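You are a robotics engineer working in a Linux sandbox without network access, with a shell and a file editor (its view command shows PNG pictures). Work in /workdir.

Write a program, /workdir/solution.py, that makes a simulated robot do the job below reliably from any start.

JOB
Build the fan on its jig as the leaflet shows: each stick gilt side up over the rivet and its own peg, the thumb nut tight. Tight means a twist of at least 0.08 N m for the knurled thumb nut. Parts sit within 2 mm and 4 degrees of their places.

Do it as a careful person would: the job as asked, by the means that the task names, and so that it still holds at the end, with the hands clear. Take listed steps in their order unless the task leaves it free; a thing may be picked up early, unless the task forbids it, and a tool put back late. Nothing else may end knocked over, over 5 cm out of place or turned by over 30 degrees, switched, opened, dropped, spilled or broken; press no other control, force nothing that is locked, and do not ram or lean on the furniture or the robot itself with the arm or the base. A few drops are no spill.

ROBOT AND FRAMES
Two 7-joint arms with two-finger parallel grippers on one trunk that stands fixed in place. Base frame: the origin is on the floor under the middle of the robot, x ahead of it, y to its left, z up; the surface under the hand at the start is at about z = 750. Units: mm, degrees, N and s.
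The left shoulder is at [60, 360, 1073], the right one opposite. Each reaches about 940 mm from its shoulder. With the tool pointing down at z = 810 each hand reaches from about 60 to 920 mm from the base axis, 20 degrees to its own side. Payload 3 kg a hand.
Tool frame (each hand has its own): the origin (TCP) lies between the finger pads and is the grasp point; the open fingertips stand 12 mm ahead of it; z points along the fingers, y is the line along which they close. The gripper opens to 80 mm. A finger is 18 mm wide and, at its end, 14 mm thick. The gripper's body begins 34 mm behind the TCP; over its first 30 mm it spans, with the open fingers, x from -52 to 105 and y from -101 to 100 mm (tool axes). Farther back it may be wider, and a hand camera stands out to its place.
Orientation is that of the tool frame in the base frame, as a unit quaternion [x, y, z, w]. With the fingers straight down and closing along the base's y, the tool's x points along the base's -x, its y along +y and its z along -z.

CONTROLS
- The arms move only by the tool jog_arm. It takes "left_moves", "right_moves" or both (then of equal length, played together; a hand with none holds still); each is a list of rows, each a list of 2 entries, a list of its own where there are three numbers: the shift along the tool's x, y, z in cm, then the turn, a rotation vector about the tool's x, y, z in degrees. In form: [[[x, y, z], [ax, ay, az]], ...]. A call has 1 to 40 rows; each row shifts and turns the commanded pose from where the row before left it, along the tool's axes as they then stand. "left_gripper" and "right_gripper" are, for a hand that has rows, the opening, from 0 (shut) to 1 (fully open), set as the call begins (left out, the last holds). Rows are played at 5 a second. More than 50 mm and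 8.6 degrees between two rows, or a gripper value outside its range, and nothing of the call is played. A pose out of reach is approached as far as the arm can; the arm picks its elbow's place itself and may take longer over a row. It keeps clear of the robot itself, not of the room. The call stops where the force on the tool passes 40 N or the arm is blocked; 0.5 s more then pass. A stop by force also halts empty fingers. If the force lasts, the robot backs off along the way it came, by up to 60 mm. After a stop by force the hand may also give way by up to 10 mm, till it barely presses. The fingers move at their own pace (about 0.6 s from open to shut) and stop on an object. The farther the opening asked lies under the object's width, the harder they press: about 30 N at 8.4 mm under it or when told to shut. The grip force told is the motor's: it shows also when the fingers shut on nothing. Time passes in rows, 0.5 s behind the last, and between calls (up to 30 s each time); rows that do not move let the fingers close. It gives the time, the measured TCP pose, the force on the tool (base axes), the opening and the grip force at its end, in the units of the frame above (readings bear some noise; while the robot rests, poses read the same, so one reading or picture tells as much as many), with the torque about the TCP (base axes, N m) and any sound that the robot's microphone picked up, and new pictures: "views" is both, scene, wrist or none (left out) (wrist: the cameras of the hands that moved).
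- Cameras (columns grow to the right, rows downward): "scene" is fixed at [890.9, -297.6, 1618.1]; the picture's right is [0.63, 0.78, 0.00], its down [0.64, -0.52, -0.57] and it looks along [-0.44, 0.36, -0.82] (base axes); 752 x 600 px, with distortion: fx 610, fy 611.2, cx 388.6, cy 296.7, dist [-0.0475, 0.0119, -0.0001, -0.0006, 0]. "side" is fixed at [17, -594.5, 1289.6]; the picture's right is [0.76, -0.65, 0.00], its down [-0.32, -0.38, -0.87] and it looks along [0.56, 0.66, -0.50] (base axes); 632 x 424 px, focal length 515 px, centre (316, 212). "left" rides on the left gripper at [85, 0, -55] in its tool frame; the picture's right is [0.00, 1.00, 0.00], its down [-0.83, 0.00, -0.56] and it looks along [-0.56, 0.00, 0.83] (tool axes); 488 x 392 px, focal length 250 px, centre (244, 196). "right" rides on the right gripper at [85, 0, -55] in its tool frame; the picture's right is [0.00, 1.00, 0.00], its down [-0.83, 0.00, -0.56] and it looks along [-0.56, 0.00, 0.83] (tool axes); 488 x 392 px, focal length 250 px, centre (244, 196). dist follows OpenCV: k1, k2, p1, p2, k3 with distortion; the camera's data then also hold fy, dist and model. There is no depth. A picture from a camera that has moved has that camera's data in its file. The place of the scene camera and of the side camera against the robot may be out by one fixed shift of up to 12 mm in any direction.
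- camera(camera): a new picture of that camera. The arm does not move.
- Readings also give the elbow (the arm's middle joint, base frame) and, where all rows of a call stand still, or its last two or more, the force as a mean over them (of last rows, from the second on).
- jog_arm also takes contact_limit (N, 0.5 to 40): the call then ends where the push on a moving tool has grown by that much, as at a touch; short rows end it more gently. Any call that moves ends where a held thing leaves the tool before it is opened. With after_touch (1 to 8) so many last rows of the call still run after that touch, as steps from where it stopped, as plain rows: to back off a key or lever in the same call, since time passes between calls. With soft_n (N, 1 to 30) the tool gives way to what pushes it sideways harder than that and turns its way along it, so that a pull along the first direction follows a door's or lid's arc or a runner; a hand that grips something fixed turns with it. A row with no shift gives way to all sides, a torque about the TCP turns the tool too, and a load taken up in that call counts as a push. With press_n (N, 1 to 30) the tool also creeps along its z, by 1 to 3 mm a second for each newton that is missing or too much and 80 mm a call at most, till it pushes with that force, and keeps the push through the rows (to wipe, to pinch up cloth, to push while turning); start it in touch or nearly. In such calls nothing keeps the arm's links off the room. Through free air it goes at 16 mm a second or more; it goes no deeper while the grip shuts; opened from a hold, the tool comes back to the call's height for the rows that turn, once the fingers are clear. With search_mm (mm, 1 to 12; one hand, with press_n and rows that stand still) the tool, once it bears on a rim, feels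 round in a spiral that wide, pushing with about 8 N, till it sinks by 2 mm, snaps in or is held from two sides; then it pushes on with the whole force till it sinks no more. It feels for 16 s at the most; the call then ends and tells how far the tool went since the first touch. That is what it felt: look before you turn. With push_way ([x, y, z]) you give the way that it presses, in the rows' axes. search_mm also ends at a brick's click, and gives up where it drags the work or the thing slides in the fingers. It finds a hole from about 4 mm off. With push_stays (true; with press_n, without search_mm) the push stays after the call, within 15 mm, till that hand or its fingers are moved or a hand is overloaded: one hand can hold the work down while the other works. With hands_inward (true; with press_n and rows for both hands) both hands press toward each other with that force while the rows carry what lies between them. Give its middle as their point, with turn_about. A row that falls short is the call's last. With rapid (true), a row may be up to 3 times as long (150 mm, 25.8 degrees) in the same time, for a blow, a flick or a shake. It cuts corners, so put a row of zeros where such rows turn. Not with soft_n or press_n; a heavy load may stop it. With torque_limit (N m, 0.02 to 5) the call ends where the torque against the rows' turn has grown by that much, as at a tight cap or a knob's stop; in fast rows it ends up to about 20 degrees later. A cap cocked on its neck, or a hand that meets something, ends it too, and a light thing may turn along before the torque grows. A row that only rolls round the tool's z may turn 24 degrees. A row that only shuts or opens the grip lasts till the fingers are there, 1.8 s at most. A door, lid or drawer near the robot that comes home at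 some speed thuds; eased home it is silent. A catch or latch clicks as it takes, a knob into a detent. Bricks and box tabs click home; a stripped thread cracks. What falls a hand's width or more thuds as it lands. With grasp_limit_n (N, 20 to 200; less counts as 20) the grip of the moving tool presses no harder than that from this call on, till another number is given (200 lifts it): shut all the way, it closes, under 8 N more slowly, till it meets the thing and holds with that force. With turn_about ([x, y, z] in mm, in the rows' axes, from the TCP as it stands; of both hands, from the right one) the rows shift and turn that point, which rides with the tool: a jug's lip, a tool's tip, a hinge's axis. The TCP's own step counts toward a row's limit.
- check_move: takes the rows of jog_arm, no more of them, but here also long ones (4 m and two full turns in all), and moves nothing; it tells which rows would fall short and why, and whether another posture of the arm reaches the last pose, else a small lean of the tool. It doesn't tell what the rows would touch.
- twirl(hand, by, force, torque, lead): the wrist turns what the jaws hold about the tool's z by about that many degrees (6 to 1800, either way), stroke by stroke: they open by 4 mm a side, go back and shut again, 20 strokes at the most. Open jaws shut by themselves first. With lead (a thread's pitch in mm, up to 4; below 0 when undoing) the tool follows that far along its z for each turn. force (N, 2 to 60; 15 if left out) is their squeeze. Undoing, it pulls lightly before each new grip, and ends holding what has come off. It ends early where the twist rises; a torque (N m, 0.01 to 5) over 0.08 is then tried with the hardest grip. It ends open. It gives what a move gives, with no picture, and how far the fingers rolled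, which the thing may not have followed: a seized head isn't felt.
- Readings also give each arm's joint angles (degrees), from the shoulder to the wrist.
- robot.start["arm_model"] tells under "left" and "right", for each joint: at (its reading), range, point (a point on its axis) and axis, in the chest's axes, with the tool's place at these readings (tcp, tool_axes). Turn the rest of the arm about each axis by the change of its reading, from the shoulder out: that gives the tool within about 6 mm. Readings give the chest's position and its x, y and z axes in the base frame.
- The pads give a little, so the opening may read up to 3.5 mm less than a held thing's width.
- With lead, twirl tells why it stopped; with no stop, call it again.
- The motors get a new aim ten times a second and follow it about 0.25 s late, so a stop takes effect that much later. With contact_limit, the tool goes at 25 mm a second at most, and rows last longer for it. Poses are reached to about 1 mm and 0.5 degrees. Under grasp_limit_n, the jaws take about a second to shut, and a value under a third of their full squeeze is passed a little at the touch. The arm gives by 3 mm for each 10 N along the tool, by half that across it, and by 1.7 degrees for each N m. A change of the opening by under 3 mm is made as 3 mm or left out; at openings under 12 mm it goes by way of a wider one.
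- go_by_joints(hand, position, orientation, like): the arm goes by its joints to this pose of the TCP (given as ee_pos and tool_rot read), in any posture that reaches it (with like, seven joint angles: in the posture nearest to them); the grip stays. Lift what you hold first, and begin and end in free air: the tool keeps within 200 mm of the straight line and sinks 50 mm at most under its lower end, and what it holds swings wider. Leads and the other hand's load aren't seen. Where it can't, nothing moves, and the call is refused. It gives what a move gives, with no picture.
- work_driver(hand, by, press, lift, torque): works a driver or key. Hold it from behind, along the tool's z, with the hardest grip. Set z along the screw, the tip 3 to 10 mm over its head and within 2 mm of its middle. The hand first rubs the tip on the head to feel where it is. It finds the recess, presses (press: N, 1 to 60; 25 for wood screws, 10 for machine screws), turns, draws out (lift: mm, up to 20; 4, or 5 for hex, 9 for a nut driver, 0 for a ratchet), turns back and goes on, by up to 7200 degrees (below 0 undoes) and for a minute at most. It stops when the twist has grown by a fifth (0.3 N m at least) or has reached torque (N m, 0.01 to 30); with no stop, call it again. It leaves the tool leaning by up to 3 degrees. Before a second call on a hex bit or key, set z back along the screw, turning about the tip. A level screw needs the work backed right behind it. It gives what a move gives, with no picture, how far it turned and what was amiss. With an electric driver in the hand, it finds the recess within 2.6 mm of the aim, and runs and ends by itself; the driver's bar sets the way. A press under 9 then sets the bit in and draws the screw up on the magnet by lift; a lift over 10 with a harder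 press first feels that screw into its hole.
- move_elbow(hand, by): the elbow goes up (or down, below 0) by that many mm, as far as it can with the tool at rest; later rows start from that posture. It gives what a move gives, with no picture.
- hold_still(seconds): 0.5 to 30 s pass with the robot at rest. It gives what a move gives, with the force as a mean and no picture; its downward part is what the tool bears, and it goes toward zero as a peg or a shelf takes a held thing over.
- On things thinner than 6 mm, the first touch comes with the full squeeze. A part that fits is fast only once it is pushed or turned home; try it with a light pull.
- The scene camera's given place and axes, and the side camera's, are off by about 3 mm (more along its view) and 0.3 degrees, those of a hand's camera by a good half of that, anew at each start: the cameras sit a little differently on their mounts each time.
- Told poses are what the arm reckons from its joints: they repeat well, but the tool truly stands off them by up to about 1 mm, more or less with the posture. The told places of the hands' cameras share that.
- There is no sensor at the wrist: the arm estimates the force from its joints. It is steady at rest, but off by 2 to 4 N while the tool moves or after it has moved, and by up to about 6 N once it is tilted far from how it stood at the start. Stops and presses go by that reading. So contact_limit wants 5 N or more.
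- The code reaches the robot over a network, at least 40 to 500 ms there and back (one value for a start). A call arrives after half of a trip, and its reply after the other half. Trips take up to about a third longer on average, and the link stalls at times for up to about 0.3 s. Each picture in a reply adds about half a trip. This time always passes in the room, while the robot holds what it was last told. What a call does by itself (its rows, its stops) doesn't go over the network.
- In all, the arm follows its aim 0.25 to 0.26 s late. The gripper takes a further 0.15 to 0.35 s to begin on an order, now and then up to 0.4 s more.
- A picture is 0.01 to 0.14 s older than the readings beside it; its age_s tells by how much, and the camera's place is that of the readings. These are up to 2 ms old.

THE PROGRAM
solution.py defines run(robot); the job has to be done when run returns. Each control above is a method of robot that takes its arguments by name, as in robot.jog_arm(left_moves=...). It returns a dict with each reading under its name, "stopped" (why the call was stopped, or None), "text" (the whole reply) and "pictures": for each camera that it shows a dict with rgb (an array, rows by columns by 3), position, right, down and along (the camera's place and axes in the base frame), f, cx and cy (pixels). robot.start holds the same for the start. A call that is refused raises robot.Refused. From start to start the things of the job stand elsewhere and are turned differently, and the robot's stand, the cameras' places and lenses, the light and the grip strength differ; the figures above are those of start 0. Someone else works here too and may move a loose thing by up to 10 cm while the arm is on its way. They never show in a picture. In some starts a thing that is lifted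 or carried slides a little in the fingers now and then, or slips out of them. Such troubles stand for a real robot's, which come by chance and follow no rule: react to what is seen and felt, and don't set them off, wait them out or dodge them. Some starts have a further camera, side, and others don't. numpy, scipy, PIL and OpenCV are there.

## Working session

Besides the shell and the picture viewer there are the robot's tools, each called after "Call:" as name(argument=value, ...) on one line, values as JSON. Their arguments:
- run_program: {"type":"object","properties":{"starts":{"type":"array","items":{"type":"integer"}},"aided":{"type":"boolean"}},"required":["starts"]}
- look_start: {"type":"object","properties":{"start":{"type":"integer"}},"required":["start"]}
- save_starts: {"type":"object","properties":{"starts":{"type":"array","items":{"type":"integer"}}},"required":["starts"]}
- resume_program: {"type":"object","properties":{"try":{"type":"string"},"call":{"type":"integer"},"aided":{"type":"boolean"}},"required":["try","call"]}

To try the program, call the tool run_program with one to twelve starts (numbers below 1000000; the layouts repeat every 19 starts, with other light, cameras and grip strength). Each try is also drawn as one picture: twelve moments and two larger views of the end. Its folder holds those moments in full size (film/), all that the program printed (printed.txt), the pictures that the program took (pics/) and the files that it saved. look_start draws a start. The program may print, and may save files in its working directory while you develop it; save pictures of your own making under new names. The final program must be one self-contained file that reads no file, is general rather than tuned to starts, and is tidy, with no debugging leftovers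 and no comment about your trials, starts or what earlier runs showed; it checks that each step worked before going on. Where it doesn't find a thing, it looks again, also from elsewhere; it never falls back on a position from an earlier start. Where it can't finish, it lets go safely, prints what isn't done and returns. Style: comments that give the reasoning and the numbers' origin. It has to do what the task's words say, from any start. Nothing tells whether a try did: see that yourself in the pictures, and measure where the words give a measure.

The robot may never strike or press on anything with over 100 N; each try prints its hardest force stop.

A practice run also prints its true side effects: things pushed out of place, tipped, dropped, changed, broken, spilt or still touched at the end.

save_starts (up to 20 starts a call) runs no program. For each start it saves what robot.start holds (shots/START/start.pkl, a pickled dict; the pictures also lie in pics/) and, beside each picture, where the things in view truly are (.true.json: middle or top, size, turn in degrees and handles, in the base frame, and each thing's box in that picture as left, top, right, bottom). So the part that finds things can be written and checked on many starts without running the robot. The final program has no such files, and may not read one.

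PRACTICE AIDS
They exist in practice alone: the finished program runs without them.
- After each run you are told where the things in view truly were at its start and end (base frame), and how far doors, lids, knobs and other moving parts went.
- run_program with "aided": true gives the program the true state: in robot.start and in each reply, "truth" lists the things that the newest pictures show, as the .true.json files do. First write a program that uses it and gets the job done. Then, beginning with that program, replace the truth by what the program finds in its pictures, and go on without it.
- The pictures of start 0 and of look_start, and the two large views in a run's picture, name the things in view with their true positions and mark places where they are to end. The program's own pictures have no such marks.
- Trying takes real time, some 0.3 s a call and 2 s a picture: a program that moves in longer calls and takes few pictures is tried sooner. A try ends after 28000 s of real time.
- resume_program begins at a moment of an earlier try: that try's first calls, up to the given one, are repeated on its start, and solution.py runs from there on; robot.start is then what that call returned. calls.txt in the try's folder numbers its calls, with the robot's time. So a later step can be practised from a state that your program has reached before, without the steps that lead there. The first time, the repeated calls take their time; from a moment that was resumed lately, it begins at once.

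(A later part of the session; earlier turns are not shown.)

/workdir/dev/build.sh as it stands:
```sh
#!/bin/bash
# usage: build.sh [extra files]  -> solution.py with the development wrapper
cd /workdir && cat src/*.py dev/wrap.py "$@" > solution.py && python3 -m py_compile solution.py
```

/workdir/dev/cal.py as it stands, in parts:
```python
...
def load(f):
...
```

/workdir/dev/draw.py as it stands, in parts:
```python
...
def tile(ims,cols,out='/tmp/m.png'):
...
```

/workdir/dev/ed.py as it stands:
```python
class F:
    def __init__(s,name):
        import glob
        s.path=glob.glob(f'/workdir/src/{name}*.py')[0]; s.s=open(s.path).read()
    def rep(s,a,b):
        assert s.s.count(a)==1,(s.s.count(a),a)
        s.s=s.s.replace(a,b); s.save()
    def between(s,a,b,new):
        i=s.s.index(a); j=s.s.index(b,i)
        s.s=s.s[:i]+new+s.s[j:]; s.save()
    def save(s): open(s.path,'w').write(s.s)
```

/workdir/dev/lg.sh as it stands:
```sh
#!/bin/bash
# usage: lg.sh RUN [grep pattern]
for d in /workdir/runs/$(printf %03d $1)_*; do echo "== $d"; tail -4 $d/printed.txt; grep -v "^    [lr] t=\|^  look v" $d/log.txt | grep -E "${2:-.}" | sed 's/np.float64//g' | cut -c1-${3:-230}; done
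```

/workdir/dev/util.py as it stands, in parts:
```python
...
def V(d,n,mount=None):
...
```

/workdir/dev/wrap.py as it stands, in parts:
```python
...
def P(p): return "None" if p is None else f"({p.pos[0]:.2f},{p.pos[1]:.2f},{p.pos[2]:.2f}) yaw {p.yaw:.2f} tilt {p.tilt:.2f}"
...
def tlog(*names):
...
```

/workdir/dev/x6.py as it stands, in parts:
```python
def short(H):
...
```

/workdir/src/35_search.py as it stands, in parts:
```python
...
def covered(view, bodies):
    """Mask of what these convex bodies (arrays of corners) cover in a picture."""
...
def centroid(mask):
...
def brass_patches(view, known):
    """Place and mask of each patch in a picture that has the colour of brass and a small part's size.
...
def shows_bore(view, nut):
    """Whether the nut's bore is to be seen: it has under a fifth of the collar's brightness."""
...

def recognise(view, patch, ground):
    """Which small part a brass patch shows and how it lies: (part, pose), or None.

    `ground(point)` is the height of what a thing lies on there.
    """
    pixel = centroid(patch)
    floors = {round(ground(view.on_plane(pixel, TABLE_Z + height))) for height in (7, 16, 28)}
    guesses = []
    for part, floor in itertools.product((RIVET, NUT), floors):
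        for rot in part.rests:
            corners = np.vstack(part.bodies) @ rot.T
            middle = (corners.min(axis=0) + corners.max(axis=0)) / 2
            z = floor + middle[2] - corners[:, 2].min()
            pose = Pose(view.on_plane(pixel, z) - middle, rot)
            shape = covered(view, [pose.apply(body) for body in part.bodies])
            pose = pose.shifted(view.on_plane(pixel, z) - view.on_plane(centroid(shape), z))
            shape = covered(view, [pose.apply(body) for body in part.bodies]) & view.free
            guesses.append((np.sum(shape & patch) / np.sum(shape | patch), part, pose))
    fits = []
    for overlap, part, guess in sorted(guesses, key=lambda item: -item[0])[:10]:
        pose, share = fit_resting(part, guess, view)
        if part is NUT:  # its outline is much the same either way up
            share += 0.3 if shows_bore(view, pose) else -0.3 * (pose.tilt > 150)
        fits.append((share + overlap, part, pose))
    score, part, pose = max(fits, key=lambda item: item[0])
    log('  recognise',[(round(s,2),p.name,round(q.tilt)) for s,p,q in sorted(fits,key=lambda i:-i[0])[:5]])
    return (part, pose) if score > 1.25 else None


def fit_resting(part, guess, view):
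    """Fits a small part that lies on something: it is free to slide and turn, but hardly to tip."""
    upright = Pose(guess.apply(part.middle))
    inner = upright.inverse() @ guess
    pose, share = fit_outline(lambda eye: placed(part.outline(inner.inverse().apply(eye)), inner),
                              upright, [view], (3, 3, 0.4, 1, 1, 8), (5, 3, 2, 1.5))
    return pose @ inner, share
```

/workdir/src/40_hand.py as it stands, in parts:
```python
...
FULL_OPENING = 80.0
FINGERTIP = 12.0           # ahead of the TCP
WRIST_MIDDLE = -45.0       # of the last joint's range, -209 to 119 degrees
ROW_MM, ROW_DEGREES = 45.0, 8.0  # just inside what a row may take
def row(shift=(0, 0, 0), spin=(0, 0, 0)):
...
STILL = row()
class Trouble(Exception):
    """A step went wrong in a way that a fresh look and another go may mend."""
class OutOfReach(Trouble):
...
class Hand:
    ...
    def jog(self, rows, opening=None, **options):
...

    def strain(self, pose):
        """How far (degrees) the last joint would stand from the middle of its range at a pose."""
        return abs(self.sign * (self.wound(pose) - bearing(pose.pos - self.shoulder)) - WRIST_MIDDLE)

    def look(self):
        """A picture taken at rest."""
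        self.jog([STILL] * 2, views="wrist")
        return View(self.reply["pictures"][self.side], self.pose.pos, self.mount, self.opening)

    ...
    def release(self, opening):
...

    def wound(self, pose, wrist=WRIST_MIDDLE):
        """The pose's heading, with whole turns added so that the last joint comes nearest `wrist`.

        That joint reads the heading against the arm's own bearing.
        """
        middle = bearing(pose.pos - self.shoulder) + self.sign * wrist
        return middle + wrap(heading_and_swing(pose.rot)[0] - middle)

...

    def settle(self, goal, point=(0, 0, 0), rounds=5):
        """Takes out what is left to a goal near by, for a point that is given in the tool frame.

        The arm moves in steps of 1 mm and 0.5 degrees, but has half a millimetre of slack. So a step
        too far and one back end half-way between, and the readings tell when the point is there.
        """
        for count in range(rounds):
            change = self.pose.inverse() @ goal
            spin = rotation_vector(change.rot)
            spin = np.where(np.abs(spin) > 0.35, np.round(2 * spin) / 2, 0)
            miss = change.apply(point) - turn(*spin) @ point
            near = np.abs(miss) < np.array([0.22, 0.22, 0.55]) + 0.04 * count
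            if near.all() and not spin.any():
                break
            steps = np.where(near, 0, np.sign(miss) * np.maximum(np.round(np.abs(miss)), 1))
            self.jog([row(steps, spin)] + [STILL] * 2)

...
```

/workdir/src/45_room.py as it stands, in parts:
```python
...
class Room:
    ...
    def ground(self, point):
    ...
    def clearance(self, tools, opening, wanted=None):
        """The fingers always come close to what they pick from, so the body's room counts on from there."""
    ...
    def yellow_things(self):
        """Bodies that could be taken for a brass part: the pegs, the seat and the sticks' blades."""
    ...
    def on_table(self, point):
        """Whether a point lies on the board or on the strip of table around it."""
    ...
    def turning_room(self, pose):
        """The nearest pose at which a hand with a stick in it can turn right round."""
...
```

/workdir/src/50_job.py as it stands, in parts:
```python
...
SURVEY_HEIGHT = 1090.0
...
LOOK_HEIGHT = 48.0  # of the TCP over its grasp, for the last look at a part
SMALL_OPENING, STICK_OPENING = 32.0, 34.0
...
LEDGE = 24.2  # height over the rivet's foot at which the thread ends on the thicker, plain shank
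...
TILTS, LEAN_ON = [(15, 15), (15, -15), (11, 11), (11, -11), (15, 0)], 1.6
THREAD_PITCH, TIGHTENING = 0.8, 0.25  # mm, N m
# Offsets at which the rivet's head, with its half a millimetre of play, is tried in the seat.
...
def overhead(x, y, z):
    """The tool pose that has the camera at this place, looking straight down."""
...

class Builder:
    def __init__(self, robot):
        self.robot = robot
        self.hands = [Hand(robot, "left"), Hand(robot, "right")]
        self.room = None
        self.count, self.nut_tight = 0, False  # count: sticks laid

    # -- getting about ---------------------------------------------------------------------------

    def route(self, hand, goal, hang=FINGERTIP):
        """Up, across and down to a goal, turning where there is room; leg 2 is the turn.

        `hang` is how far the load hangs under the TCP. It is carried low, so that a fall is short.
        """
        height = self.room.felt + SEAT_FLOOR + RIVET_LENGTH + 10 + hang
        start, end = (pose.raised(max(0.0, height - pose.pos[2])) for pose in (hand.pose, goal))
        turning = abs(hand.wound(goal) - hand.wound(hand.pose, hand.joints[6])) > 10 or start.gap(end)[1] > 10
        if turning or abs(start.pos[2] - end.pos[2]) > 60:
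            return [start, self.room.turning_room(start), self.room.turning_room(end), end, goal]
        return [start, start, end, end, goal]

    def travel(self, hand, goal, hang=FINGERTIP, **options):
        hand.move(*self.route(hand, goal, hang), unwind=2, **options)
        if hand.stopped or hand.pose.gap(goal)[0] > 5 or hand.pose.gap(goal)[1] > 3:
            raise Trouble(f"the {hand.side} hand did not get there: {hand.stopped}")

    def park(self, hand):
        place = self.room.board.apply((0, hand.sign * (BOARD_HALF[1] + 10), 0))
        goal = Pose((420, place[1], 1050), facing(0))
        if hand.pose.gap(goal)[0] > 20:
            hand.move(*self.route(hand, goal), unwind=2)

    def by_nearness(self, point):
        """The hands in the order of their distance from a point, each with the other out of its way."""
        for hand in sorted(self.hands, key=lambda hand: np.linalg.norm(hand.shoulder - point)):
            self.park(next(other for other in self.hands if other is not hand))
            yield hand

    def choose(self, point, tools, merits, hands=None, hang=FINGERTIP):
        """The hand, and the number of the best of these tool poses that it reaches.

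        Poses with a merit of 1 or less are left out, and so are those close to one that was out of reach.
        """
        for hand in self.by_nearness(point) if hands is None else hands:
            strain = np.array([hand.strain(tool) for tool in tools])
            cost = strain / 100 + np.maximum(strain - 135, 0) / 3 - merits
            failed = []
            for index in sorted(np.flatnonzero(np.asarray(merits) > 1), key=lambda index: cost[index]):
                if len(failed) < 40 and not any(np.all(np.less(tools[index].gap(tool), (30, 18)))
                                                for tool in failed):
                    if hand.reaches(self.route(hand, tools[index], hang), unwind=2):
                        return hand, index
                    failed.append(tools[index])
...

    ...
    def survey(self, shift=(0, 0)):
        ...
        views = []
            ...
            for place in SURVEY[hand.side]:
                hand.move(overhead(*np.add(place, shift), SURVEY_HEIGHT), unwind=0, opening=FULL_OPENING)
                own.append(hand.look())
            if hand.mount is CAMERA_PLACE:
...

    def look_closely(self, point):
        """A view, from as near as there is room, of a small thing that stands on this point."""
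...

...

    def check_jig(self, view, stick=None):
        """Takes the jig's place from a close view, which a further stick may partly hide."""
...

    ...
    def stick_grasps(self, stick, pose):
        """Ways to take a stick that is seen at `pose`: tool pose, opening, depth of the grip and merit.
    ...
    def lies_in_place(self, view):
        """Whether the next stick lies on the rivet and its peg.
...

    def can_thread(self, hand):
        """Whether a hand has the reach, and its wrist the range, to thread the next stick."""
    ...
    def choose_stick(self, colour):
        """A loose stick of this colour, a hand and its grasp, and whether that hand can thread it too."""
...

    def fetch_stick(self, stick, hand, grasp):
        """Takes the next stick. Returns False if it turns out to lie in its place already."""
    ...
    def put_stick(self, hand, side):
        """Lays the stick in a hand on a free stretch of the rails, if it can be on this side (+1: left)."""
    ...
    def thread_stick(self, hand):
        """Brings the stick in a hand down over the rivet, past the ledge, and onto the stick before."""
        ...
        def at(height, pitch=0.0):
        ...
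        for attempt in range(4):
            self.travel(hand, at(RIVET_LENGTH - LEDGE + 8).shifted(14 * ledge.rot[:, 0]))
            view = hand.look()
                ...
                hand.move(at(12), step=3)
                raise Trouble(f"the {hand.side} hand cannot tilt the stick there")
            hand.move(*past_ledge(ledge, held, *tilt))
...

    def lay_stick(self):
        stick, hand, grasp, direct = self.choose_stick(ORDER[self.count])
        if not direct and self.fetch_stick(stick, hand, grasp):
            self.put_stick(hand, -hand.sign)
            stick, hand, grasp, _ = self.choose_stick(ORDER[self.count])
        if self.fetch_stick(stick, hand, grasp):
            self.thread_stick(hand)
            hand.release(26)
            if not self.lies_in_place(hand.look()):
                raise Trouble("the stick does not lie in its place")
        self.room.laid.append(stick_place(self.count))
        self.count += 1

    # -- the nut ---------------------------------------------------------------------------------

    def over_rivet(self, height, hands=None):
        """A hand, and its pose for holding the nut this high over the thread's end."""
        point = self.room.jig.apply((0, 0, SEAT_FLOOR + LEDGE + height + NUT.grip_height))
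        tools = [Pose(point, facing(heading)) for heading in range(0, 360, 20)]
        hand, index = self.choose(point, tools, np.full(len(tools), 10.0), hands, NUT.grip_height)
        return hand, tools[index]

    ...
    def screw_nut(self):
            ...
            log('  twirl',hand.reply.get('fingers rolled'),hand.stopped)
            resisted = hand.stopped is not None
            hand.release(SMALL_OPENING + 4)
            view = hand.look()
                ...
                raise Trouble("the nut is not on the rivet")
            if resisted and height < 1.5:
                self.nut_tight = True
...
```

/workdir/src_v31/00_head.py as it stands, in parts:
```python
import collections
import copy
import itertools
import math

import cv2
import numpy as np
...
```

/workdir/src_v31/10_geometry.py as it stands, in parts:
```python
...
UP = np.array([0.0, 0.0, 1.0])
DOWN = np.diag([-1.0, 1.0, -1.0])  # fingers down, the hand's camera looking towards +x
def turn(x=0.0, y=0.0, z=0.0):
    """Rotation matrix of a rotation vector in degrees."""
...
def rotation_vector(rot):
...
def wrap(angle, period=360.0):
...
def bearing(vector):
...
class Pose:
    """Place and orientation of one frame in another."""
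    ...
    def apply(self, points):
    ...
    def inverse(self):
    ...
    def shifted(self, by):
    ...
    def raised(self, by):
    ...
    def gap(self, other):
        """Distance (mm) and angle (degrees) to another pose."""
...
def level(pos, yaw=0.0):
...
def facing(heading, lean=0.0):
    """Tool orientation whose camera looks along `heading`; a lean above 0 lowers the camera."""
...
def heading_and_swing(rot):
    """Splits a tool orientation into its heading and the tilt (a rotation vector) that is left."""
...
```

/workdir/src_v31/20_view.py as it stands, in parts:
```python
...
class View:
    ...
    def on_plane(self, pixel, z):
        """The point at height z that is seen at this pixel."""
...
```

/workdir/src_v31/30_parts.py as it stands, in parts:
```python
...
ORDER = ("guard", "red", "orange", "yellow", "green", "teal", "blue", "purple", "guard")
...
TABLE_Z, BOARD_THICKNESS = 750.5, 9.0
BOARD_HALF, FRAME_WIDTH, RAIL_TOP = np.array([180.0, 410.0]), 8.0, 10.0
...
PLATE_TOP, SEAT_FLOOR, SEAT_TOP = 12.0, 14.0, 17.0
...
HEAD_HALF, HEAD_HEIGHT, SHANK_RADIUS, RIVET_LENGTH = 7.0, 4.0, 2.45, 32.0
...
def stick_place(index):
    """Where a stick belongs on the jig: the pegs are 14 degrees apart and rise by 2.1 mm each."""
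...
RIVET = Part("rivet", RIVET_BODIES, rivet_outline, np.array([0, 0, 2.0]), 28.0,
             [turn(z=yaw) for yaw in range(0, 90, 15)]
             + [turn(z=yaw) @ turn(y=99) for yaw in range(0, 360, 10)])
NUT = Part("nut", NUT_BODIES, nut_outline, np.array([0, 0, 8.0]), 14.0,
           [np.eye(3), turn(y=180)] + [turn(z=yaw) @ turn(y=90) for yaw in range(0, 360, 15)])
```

View /tmp/m.png

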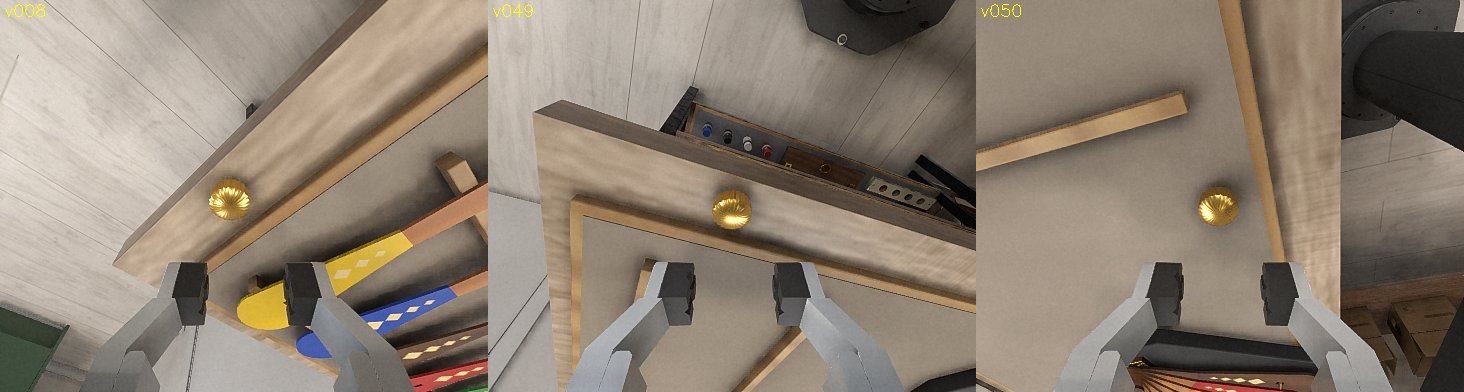

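```bash
cd /workdir; python - <<'E'
exec(open('dev/ed.py').read())
f=F('40')
f.between('    def strain(','    def look(','')
f.between('    def wound(','    def settle(','''    def easy_heading(self, pose, wrist=WRIST_MIDDLE):
        """The heading at which the last joint would read `wrist`: it reads against the arm's bearing."""
        return bearing(pose.pos - self.shoulder) + self.sign * wrist

    def strain(self, pose):
        """How far (degrees) the last joint would stand from the middle of its range at a pose."""
        return abs(wrap(heading_and_swing(pose.rot)[0] - self.easy_heading(pose)))

    def windings(self, goals):
        """The numbers of whole turns, best first, that can be added on the way through these goals.

        The last joint goes 164 degrees either way, and the elbow can add about 45 to that.
        """
        heading = self.easy_heading(self.pose, self.joints[6])
        for pose in (self.pose, *goals):
            heading += wrap(heading_and_swing(pose.rot)[0] - heading)
        strain = {turns: abs(heading + 360 * turns - self.easy_heading(goals[-1])) for turns in (0, -1, 1)}
        return sorted((turns for turns in strain if strain[turns] < 210),
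                      key=lambda turns: strain[turns] + 35 * abs(turns))

    def rows(self, goals, step=ROW_MM, turns=0):
        """Rows along straight legs through the goals, with whole turns added on the third or last leg."""
        rows, here = [], self.pose
        for leg, goal in enumerate(goals):
            start, (heading, swing) = here, heading_and_swing(here.rot)
            to_heading, to_swing = heading_and_swing(goal.rot)
            spin = wrap(to_heading - heading) + 360 * turns * (leg == min(2, len(goals) - 1))
            angle = abs(spin) + np.linalg.norm(to_swing - swing)
            count = max(1, math.ceil(max(start.gap(goal)[0] / step,
                                         angle / ROW_DEGREES / max(step / ROW_MM, 1))))
            for share in np.arange(1, count + 1) / count:
                there = Pose(start.pos + share * (goal.pos - start.pos),
                             turn(z=heading + share * spin) @ turn(*(swing + share * (to_swing - swing))) @ DOWN)
                change, here = here.inverse() @ there, there
                rows.append(row(change.pos, rotation_vector(change.rot)))
        return rows

    def reaches(self, goals, turns=0):
        reply = self.robot.check_move(**{f"{self.side}_moves": self.rows(goals, 4 * ROW_MM, turns)})
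        if 'short' in reply['text']: log('    check',turns,reply['text'][:300])
        return f"{self.side} hand would fall short" not in reply

    def winding(self, goals):
        """The whole turns with which the hand gets through these goals; None if it doesn't."""
        return next((turns for turns in self.windings(goals) if self.reaches(goals, turns)), None)

    def move(self, *goals, step=ROW_MM, turns=0, **options):
        self.jog(self.rows(goals, step, turns) + [STILL] * 2, **options)

''')
f=F('50')
f.between('    def route(','    def by_nearness(','''    def route(self, hand, goal, hang=FINGERTIP):
        """Up, across and down to a goal. The third leg, on which the hand turns, is where there is room.

        `hang` is how far the load hangs under the TCP. It is carried low, so that a fall is short.
        """
        height = self.room.felt + SEAT_FLOOR + RIVET_LENGTH + 10 + hang
        start, end = (pose.raised(max(0.0, height - pose.pos[2])) for pose in (hand.pose, goal))
        if hand.windings([goal]) != [0] or start.gap(end)[1] > 10 or abs(start.pos[2] - end.pos[2]) > 60:
            return [start, self.room.turning_room(start), self.room.turning_room(end), end, goal]
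        return [start, start, end, end, goal]

    def travel(self, hand, goal, hang=FINGERTIP, then=(), **options):
        """Goes to a goal in such a way that the poses `then` can be reached from there."""
        route = self.route(hand, goal, hang)
        turns = hand.winding([*route, *then])
        if turns is not None:
            hand.move(*route, turns=turns, **options)
            if hand.stopped:
                raise Trouble(f"the {hand.side} hand was {hand.stopped}")
        if turns is None or hand.pose.gap(goal)[0] > 5 or hand.pose.gap(goal)[1] > 3:
            raise OutOfReach(f"the {hand.side} hand does not get there")

    def park(self, hand):
        place = self.room.board.apply((0, hand.sign * (BOARD_HALF[1] + 10), 0))
        goal = Pose((420, place[1], 1050), facing(0))
        if hand.pose.gap(goal)[0] > 20:
            route = self.route(hand, goal)
            hand.move(*route, turns=hand.windings(route)[0])

''')
f.rep("if hand.reaches(self.route(hand, tools[index], hang), unwind=2):","if hand.winding(self.route(hand, tools[index], hang)) is not None:")
f.rep('''                hand.move(overhead(*np.add(place, shift), SURVEY_HEIGHT), unwind=0, opening=FULL_OPENING)
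''','''                goal = overhead(*np.add(place, shift), SURVEY_HEIGHT)
                hand.move(goal, turns=hand.windings([goal])[0], opening=FULL_OPENING)
''')
f.between('    def look_closely(','    def check_jig(','''    def look_closely(self, point, before=None):
        """A view, from as near as there is room, of a small thing that stands on this point.

        If it can be, it is taken across the view `before`.
        """
        tools = [Pose(point + (NUT.grip_height + LOOK_HEIGHT) * UP - back * turn(z=heading)[:, 0],
                      facing(heading, lean)) for heading in range(0, 360, 15) for lean, back in ((0, 0), (20, 9))]
        merits = self.room.clearance(tools, SMALL_OPENING) - np.tile((0, 5), 24)
        if before:
            merits *= [1 - abs(tool.gap(before.tool)[1] - 80) / 100 for tool in tools]
        hand, index = self.choose(point, tools, merits)
        self.travel(hand, tools[index], opening=SMALL_OPENING)
        return hand.look()

    def inspect(self, spot):
        """Looks at a place from close by and from two sides, and notes the small parts that lie there."""
        room = self.room
        point = np.append(spot[:2], room.ground(spot))
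        try:
            view = self.look_closely(point)
            patches = [patch for place, patch in brass_patches(view, room.yellow_things())
                       if room.on_table(place) and np.linalg.norm(place - spot) < 25]
            views = [view, self.look_closely(point, view)] if patches else []
        except OutOfReach:
            return
        for patch in patches:
            found = recognise(views, patch, room.ground)
            if found:
                room.smalls[found[0].name] = found[1]
                log('FOUND',found[0].name,P(found[1])); tlog(found[0].name)

''')
f.between('    def can_thread(','    def fetch_stick(','''    def choose_stick(self, colour, unable):
        """A loose stick of this colour, a hand (if it can be, not one of the `unable`) and its grasp."""
        place = self.room.jig @ stick_place(self.count)
        choice = sorted((pose for name, pose in self.room.sticks if name == colour),
                        key=lambda pose: pose.gap(place)[1])
        for barred, stick in itertools.product((unable, ()), choice):
            tools, _, _, merits = zip(*self.stick_grasps(stick, stick))
            hands = (hand for hand in self.by_nearness(stick.pos) if hand not in barred)
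            with contextlib.suppress(OutOfReach):
                hand, index = self.choose(None, tools, np.array(merits), hands)
                return stick, hand, tools[index]
        raise Trouble(f"no {colour} stick is to be seen within reach")

''')
f.rep("self.travel(hand, at(RIVET_LENGTH - LEDGE + 8).shifted(14 * ledge.rot[:, 0]))","self.travel(hand, at(RIVET_LENGTH - LEDGE + 8).shifted(14 * ledge.rot[:, 0]),\n                        then=[at(3.5), at(0, 11)])")
f.rep('''raise Trouble(f"the {hand.side} hand cannot tilt the stick there")''','''raise OutOfReach(f"the {hand.side} hand cannot tilt the stick there")''')
f.between('    def lay_stick(','        self.room.laid.append','''    def lay_stick(self):
        """Lays the next stick. A hand that lacks the reach leaves it on the other hand's rails."""
        unable = []
        while len(unable) < 3:
            stick, hand, grasp = self.choose_stick(ORDER[self.count], unable)
            if not self.fetch_stick(stick, hand, grasp):
                break
            try:
                self.thread_stick(hand)
            except OutOfReach:
                log('HANDOVER')
                self.put_stick(hand, -hand.sign)
                unable.append(hand)
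                continue
            hand.release(26)
            if not self.lies_in_place(hand.look()):
                raise Trouble("the stick does not lie in its place")
            break
        else:
            raise Trouble("neither hand reaches the stick's place")
''')
f.rep('''            resisted = hand.stopped is not None
''','''            twist = twist_reached(hand.stopped)
''')
f.rep("if resisted and height < 1.5:","if twist > 1.5 * TIGHT and height < 1.5:  # the thread is 5 mm long")
f.rep("THREAD_PITCH, TIGHTENING = 0.8, 0.25  # mm, N m","THREAD_PITCH = 0.8\nTIGHT, TIGHTENING = 0.08, 0.25  # N m: what the job asks, and what is put on, for a margin")
f.rep('''class Builder:''','''def twist_reached(stopped):
    """The torque at which twirl says that it ended."""
    if stopped and "rose to the torque" in stopped:
        return TIGHTENING
    told = re.search(r"about ([\\d.]+) N m", stopped or "")
    return float(told[1]) if told else 0.0


class Builder:''')
f=F('00')
f.rep("import copy\n","import contextlib\nimport copy\n"); f.rep("import math\n","import math\nimport re\n")
f=F('35')
f.between('def recognise(','def fit_resting(','''def resting_guesses(view, patch, ground):
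    """Overlap with the patch, part and pose: the three best for each way that a small part can lie."""
    pixel = centroid(patch)
    floors = {round(ground(view.on_plane(pixel, TABLE_Z + height))) for height in (7, 16, 28, 40)}
    kinds = collections.defaultdict(list)
    for part, floor in itertools.product((RIVET, NUT), floors):
        for rot in part.rests:
            corners = np.vstack(part.bodies) @ rot.T
            middle = (corners.min(axis=0) + corners.max(axis=0)) / 2
            z = floor + middle[2] - corners[:, 2].min()
            pose = Pose(view.on_plane(pixel, z) - middle, rot)
            shape = covered(view, [pose.apply(body) for body in part.bodies])
            pose = pose.shifted(view.on_plane(pixel, z) - view.on_plane(centroid(shape), z))
            shape = covered(view, [pose.apply(body) for body in part.bodies]) & view.free
            quarter = round(bearing(rot[:, 2]) / 90) % 4 if 30 < pose.tilt < 150 else round(pose.tilt) + 4
            kinds[part.name, floor, quarter].append((np.sum(shape & patch) / np.sum(shape | patch), part, pose))
    return [guess for kind in kinds.values() for guess in sorted(kind, key=lambda item: -item[0])[:3]]


def recognise(views, patch, ground):
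    """Which small part a brass patch in the first view shows, and how it lies: (part, pose), or None.

    `ground(point)` is the height of what a thing lies on there. From one side the nut looks much the
    same however it lies, so a guess has to hold in the second view too, and without moving.
    """
    guesses = resting_guesses(views[0], patch, ground)
    best_overlap = max(guess[0] for guess in guesses)
    fits = []
    for overlap, part, guess in guesses:
        if overlap > best_overlap - 0.15:
            first, share = fit_resting(part, guess, views[0])
            pose, other_share = fit_resting(part, first, views[1])
            moved = np.linalg.norm(pose.apply(part.middle) - first.apply(part.middle))
            score = overlap + share + other_share - moved / 30
            if part is NUT:
                score += 0.3 if shows_bore(views[0], first) or shows_bore(views[1], pose) else -0.3 * (pose.tilt > 150)
            fits.append((score, part, pose))
    score, part, pose = max(fits, key=lambda item: item[0])
    log('  recognise',len(fits),[(round(s,2),p.name,round(q.tilt),round(bearing(q.rot[:,2])),round(q.apply(p.middle)[2])) for s,p,q in sorted(fits,key=lambda i:-i[0])[:5]])
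    return (part, pose) if score > 1.8 else None


''')
E
cat > /tmp/a.py <<'E'
exec(open('dev/util.py').read())
import time
log=print
for d,a,b,board in (('runs/033_start44',8,49,(567,50)),('runs/033_start44',50,51,(567,50)),('runs/032_start50',8,9,(467,49)),('runs/032_start46',9,10,(517,100)),('runs/031_start39',7,58,(467,50))):
    vs=[V(d,a),V(d,b)]
    room=Room(level((*board,758.7)),level((2000,0,760)),[])
    for place,patch in brass_patches(vs[0],[]):
        t=[t for t in vs[0].truth if ('nut' in t['name'] or 'rivet' in t['name']) and np.linalg.norm(np.array(t['centre'])-place)<25]
        if not t: continue
        t0=time.time(); r=recognise(vs,patch,room.ground); print(d,place,[(x['name'],x['centre'],x['tilt']) for x in t],r and (r[0].name,P(r[1])),round(time.time()-t0,1))
E
python /tmp/a.py 2>&1 | sed 's/np.float64//g'
```

```text
  recognise 14 [((2.76), 'nut', 1, 138, 758), ((2.4), 'nut', 90, 77, 760), ((2.37), 'nut', 90, -48, 760), ((2.36), 'nut', 92, -60, 761), ((2.35), 'nut', 90, -69, 760)]
runs/033_start44 [ 361.59 -270.95  765.5 ] [('knurled thumb nut', [365.0, -275.0, 757.0], 0)] ('nut', '(365.25,-274.86,749.88) yaw -0.60 tilt 0.99') 0.9
  recognise 14 [((2.78), 'nut', 1, -85, 767), ((2.48), 'nut', 90, -151, 769), ((2.45), 'nut', 92, 29, 769), ((2.43), 'nut', 88, -115, 770), ((2.42), 'nut', 90, 59, 769)]
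runs/033_start44 [ 419.55 -127.58  765.5 ] [('knurled thumb nut', [419.0, -128.0, 766.0], 0)] ('nut', '(419.48,-128.18,758.78) yaw 1.05 tilt 0.81') 0.9
  recognise 16 [((3.07), 'nut', 179, 134, 756), ((2.75), 'nut', 0, -74, 758), ((2.23), 'rivet', 100, 93, 757), ((2.19), 'nut', 89, -33, 761), ((2.18), 'nut', 91, 55, 761)]
runs/032_start50 [ 260.17 -141.77  765.5 ] [('knurled thumb nut', [257.0, -131.0, 757.0], 180)] ('nut', '(257.65,-130.61,764.47) yaw 177.75 tilt 179.00') 1.0
  recognise 5 [((2.78), 'rivet', 1, -174, 752), ((2.76), 'rivet', 1, -174, 752), ((2.71), 'rivet', 1, -172, 752), ((2.17), 'rivet', 102, 94, 757), ((2.07), 'rivet', 102, 97, 757)]
runs/032_start50 [ 274.64 -171.    765.5 ] [('fan rivet', [274.0, -166.0, 766.0], 0)] ('rivet', '(274.17,-166.12,749.68) yaw 9.57 tilt 0.87') 0.3
  recognise 7 [((2.68), 'nut', 91, -178, 760), ((2.67), 'nut', 89, -179, 760), ((2.63), 'nut', 88, -179, 760), ((2.31), 'nut', 93, -5, 760), ((2.24), 'nut', 91, -2, 760)]
runs/032_start46 [327.23 137.76 765.5 ] [('knurled thumb nut', [326.0, 133.0, 760.0], 84)] ('nut', '(332.76,133.34,760.58) yaw -9.24 tilt 91.19') 0.4
  recognise 14 [((2.8), 'nut', 1, -131, 767), ((2.57), 'nut', 91, 24, 770), ((2.47), 'nut', 91, 8, 770), ((2.44), 'nut', 90, 59, 769), ((2.41), 'nut', 88, -166, 770)]
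runs/031_start39 [626.79 -72.11 765.5 ] [('knurled thumb nut', [626.0, -74.0, 766.0], 0)] ('nut', '(626.01,-72.85,758.80) yaw -0.36 tilt 0.91') 0.8
```

```bash
cd /workdir; cat > dev/xdrop.py <<'E'

import random as _random
_travel=Builder.travel; _dropped=set(); _rng=_random.Random()
DROP_P=1.0
def _travel2(self,hand,goal,hang=FINGERTIP,then=(),**o):
    if hand.load:
        key=(hand.load[0] if isinstance(hand.load[0],str) else hand.load[0].name,self.count)
        if key not in _dropped:
            _dropped.add(key)
            route=self.route(hand,goal,hang); turns=hand.winding([*route,*then])
            if turns is not None and _rng.random()<DROP_P:
                rows=hand.rows(route,turns=turns)
                k=_rng.randint(2,len(rows)-1)
                log('DROP',key,k,len(rows))
                hand.jog(rows[:k]); hand.jog(rows[k:k+4],opening=hand.opening+8); hand.jog([STILL]*4,opening=0)
                log('DROPPED',hand.pose.pos); tlog(key[0])
                raise Trouble('dev drop')
    return _travel(self,hand,goal,hang,then,**o)
Builder.travel=_travel2
E
dev/build.sh dev/xdrop.py
```

```text
(no output)
```

Call:
run_program(starts=[45,54], aided=true)

```text
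start 45: the program ran to its end; ended at 617 s after 376 calls; force stops 0; side effects: none; picture: runs/034_start45/film.png
truly, at the start (base frame, mm): fan jig middle [493.0, 50.0, 780.0], turned -90.0 degrees; fan rivet middle [293.0, 375.0, 775.0], turned -58.0 degrees; fan guard stick middle [373.0, 347.0, 770.0], turned 90.0 degrees; red fan stick middle [538.0, -246.0, 770.0], turned -90.0 degrees; orange fan stick middle [503.0, 347.0, 770.0], turned 90.0 degrees; yellow fan stick middle [343.0, -246.0, 770.0], turned -90.0 degrees; green fan stick middle [603.0, -246.0, 770.0], turned -90.0 degrees; teal fan stick middle [438.0, 347.0, 770.0], turned 90.0 degrees; blue fan stick middle [408.0, -246.0, 770.0], turned -90.0 degrees; purple fan stick middle [568.0, 347.0, 770.0], turned 90.0 degrees; fan guard stick middle [473.0, -246.0, 770.0], turned -90.0 degrees; knurled thumb nut middle [278.0, 57.0, 757.0], turned -111.0 degrees; fan leaflet middle [788.0, 52.0, 883.0], turned -89.0 degrees; fan kit board middle [468.0, 50.0, 759.0], turned -90.0 degrees
truly, at the end (base frame, mm): fan jig middle [493.0, 50.0, 780.0], turned -90.0 degrees; fan rivet middle [413.0, 50.0, 789.0], turned -179.0 degrees; fan guard stick middle [449.0, 151.0, 774.0], turned 67.0 degrees; red fan stick middle [538.0, -246.0, 770.0], turned -90.0 degrees; orange fan stick middle [503.0, 347.0, 770.0], turned 90.0 degrees; yellow fan stick middle [343.0, -246.0, 770.0], turned -90.0 degrees; green fan stick middle [603.0, -246.0, 770.0], turned -90.0 degrees; teal fan stick middle [438.0, 347.0, 770.0], turned 90.0 degrees; blue fan stick middle [408.0, -246.0, 770.0], turned -90.0 degrees; purple fan stick middle [568.0, 347.0, 770.0], turned 90.0 degrees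; fan guard stick middle [473.0, -246.0, 770.0], turned -90.0 degrees; knurled thumb nut middle [278.0, 57.0, 757.0], turned -111.0 degrees; label roll middle [270.0, 820.0, 925.0], turned 90.0 degrees
Looking again: dev drop
Looking again: dev drop
Looking again: the right hand has lost what it held
Looking again: the fingers met something beside the guard stick
Looking again: the fingers met something beside the guard stick
Looking again: the fingers met something beside the guard stick
Looking again: the fingers met something beside the guard stick
Looking again: the fingers met something beside the guard stick
Not done: the guard stick, the red stick, the orange stick, the yellow stick, the green stick, the teal stick, the blue stick, the purple stick, the guard stick, the thumb nut

start 54: the program ran to its end; ended at 723 s after 337 calls; force stops 0; side effects: none; picture: runs/034_start54/film.png
truly, at the start (base frame, mm): fan jig middle [461.0, -12.0, 780.0], turned 0.0 degrees; fan rivet middle [350.0, 168.0, 775.0], turned 152.0 degrees; fan guard stick middle [373.0, 347.0, 770.0], turned 90.0 degrees; red fan stick middle [538.0, -246.0, 770.0], turned -90.0 degrees; orange fan stick middle [503.0, 347.0, 770.0], turned 90.0 degrees; yellow fan stick middle [343.0, -246.0, 770.0], turned -90.0 degrees; green fan stick middle [603.0, -246.0, 770.0], turned -90.0 degrees; teal fan stick middle [438.0, 347.0, 770.0], turned 90.0 degrees; blue fan stick middle [408.0, -246.0, 770.0], turned -90.0 degrees; purple fan stick middle [568.0, 347.0, 770.0], turned 90.0 degrees; fan guard stick middle [473.0, -246.0, 770.0], turned -90.0 degrees; knurled thumb nut middle [307.0, 163.0, 766.0], turned -23.0 degrees; fan leaflet middle [783.0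, 91.0, 883.0], turned -85.0 degrees; fan kit board middle [468.0, 50.0, 759.0], turned -90.0 degrees
truly, at the end (base frame, mm): fan jig middle [461.0, -12.0, 780.0], turned 0.0 degrees; fan rivet middle [461.0, -73.0, 778.0], turned -179.0 degrees; fan guard stick middle [375.0, -49.0, 780.0], turned 141.0 degrees; red fan stick middle [538.0, -246.0, 770.0], turned -90.0 degrees; orange fan stick middle [503.0, 347.0, 770.0], turned 90.0 degrees; yellow fan stick middle [343.0, -246.0, 770.0], turned -90.0 degrees; green fan stick middle [603.0, -246.0, 770.0], turned -90.0 degrees; teal fan stick middle [438.0, 347.0, 770.0], turned 90.0 degrees; blue fan stick middle [408.0, -246.0, 770.0], turned -90.0 degrees; purple fan stick middle [568.0, 347.0, 770.0], turned 90.0 degrees; fan guard stick middle [473.0, -246.0, 770.0], turned -90.0 degrees; knurled thumb nut middle [307.0, 163.0, 766.0], turned -23.0 degrees; label roll middle [270.0, 820.0, 925.0], turned 90.0 degrees
Looking again: dev drop
Looking again: the rivet does not stand in its seat
Looking again: the rivet is not to be seen
Looking again: the rivet is not to be seen
Looking again: the rivet is not to be seen
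Looking again: the rivet is not to be seen
Looking again: dev drop
Looking again: the fingers met something beside the guard stick
Not done: the guard stick, the red stick, the orange stick, the yellow stick, the green stick, the teal stick, the blue stick, the purple stick, the guard stick, the thumb nut
```

```bash
cd /workdir; dev/lg.sh 34 'TRIAL |TROUBLE|PUT|PICK|FOUND|DROP |HANDOVER|STICK|grasp' 150 | head -150
```

```text
== /workdir/runs/034_start45
Looking again: the fingers met something beside the guard stick
Looking again: the fingers met something beside the guard stick
Looking again: the fingers met something beside the guard stick
Not done: the guard stick, the red stick, the orange stick, the yellow stick, the green stick, the teal stick, the blue stick, the purple stick, the guard stick, the thumb nut
FOUND nut (278.95,57.13,749.36) yaw -3.86 tilt 1.20
FOUND rivet (292.79,375.68,758.93) yaw 31.10 tilt 0.94
PICK rivet left (292.72,375.23,789.12) yaw 140.00 tilt 160.00 (-40.00000000000003, array([-0., 20.,  0.])) 20.0
PUT rivet (317.47,150.00,789.58) yaw 30.00 tilt 159.77 (-150.0, array([-0.  , 20.23,  0.  ])) 18.593565283753378
DROP ('rivet', 0) 12 19
TROUBLE dev drop
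FOUND nut (278.37,57.26,749.84) yaw -4.88 tilt 0.41
FOUND rivet (358.78,203.60,758.58) yaw 46.64 tilt 0.37
PICK rivet left (358.96,203.60,786.52) yaw 110.00 tilt 180.00 (-69.99999999999999, array([0., 0., 0.])) 20.0
STICK guard left (372.98,264.77,772.09) yaw 90.03 tilt 0.46 0.98
  grasp [43.93 -0.01  8.3 ] 34.50542372881356 3.7
DROP ('guard', 0) 7 9
TROUBLE dev drop
FOUND nut (277.69,57.44,749.80) yaw -1.05 tilt 0.57
STICK guard right (417.60,69.68,775.68) yaw 56.66 tilt 13.35 0.8
  grasp [90.   0.   8.3] 33.635876288659794 3.7
TROUBLE the right hand has lost what it held
FOUND nut (278.12,56.77,749.24) yaw -5.41 tilt 0.97
STICK guard left (417.14,76.26,776.31) yaw 66.96 tilt 1.43 1.0
  grasp [43.9  -0.18  8.3 ] 34.50542372881356 3.7
TROUBLE the fingers met something beside the guard stick
FOUND nut (278.25,57.04,749.08) yaw -2.70 tilt 1.04
STICK guard left (416.94,76.40,776.18) yaw 66.95 tilt 1.39 1.0
  grasp [43.91 -0.18  8.3 ] 34.50542372881356 3.7
TROUBLE the fingers met something beside the guard stick
FOUND nut (278.42,57.05,749.08) yaw -1.24 tilt 0.99
STICK guard left (417.01,76.67,776.10) yaw 66.98 tilt 1.56 0.99
  grasp [43.91 -0.21  8.3 ] 34.50542372881356 3.7
TROUBLE the fingers met something beside the guard stick
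FOUND nut (277.47,57.11,749.10) yaw 6.93 tilt 0.83
STICK guard left (416.92,76.49,776.10) yaw 66.95 tilt 1.60 1.0
  grasp [43.9  -0.21  8.3 ] 34.50542372881356 3.7
TROUBLE the fingers met something beside the guard stick
FOUND nut (277.28,57.37,748.83) yaw 4.53 tilt 0.92
STICK guard left (417.26,76.51,776.23) yaw 66.95 tilt 1.43 1.0
  grasp [43.91 -0.19  8.3 ] 34.50542372881356 3.7
TROUBLE the fingers met something beside the guard stick
== /workdir/runs/034_start54
Looking again: the rivet is not to be seen
Looking again: dev drop
Looking again: the fingers met something beside the guard stick
Not done: the guard stick, the red stick, the orange stick, the yellow stick, the green stick, the teal stick, the blue stick, the purple stick, the guard stick, the thumb nut
FOUND rivet (349.17,167.84,758.44) yaw 61.49 tilt 0.46
FOUND nut (307.25,163.06,758.74) yaw -1.80 tilt 1.66
PICK rivet left (349.03,168.02,786.37) yaw 100.00 tilt 180.00 (-80.00000000000003, array([0., 0., 0.])) 20.0
DROP ('rivet', 0) 7 12
TROUBLE dev drop
FOUND rivet (435.57,-26.10,771.27) yaw 80.86 tilt 0.51
FOUND nut (307.00,163.14,758.83) yaw 0.42 tilt 1.07
PICK rivet right (435.68,-25.88,799.20) yaw -90.00 tilt 180.00 (90.0, array([0., 0., 0.])) 20.0
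TROUBLE the rivet does not stand in its seat
FOUND nut (306.89,162.96,758.71) yaw -4.50 tilt 1.37
TROUBLE the rivet is not to be seen
FOUND nut (307.42,163.18,758.84) yaw 2.98 tilt 1.61
TROUBLE the rivet is not to be seen
FOUND nut (307.41,162.95,758.78) yaw -4.35 tilt 1.80
TROUBLE the rivet is not to be seen
FOUND nut (306.95,163.03,758.83) yaw -0.43 tilt 1.52
TROUBLE the rivet is not to be seen
FOUND nut (307.35,163.05,758.95) yaw 0.81 tilt 1.53
STICK guard left (372.74,264.70,772.13) yaw 89.95 tilt 0.33 0.98
  grasp [43.95  0.    8.3 ] 34.50542372881356 3.7
DROP ('guard', 0) 41 43
TROUBLE dev drop
FOUND nut (307.08,163.07,758.73) yaw -18.56 tilt 1.39
STICK guard right (437.87,-101.66,780.84) yaw 140.70 tilt 19.21 0.93
  grasp [44.08 -0.01  8.33] 22.50542372881356 3.670157358719689
TROUBLE the fingers met something beside the guard stick
```

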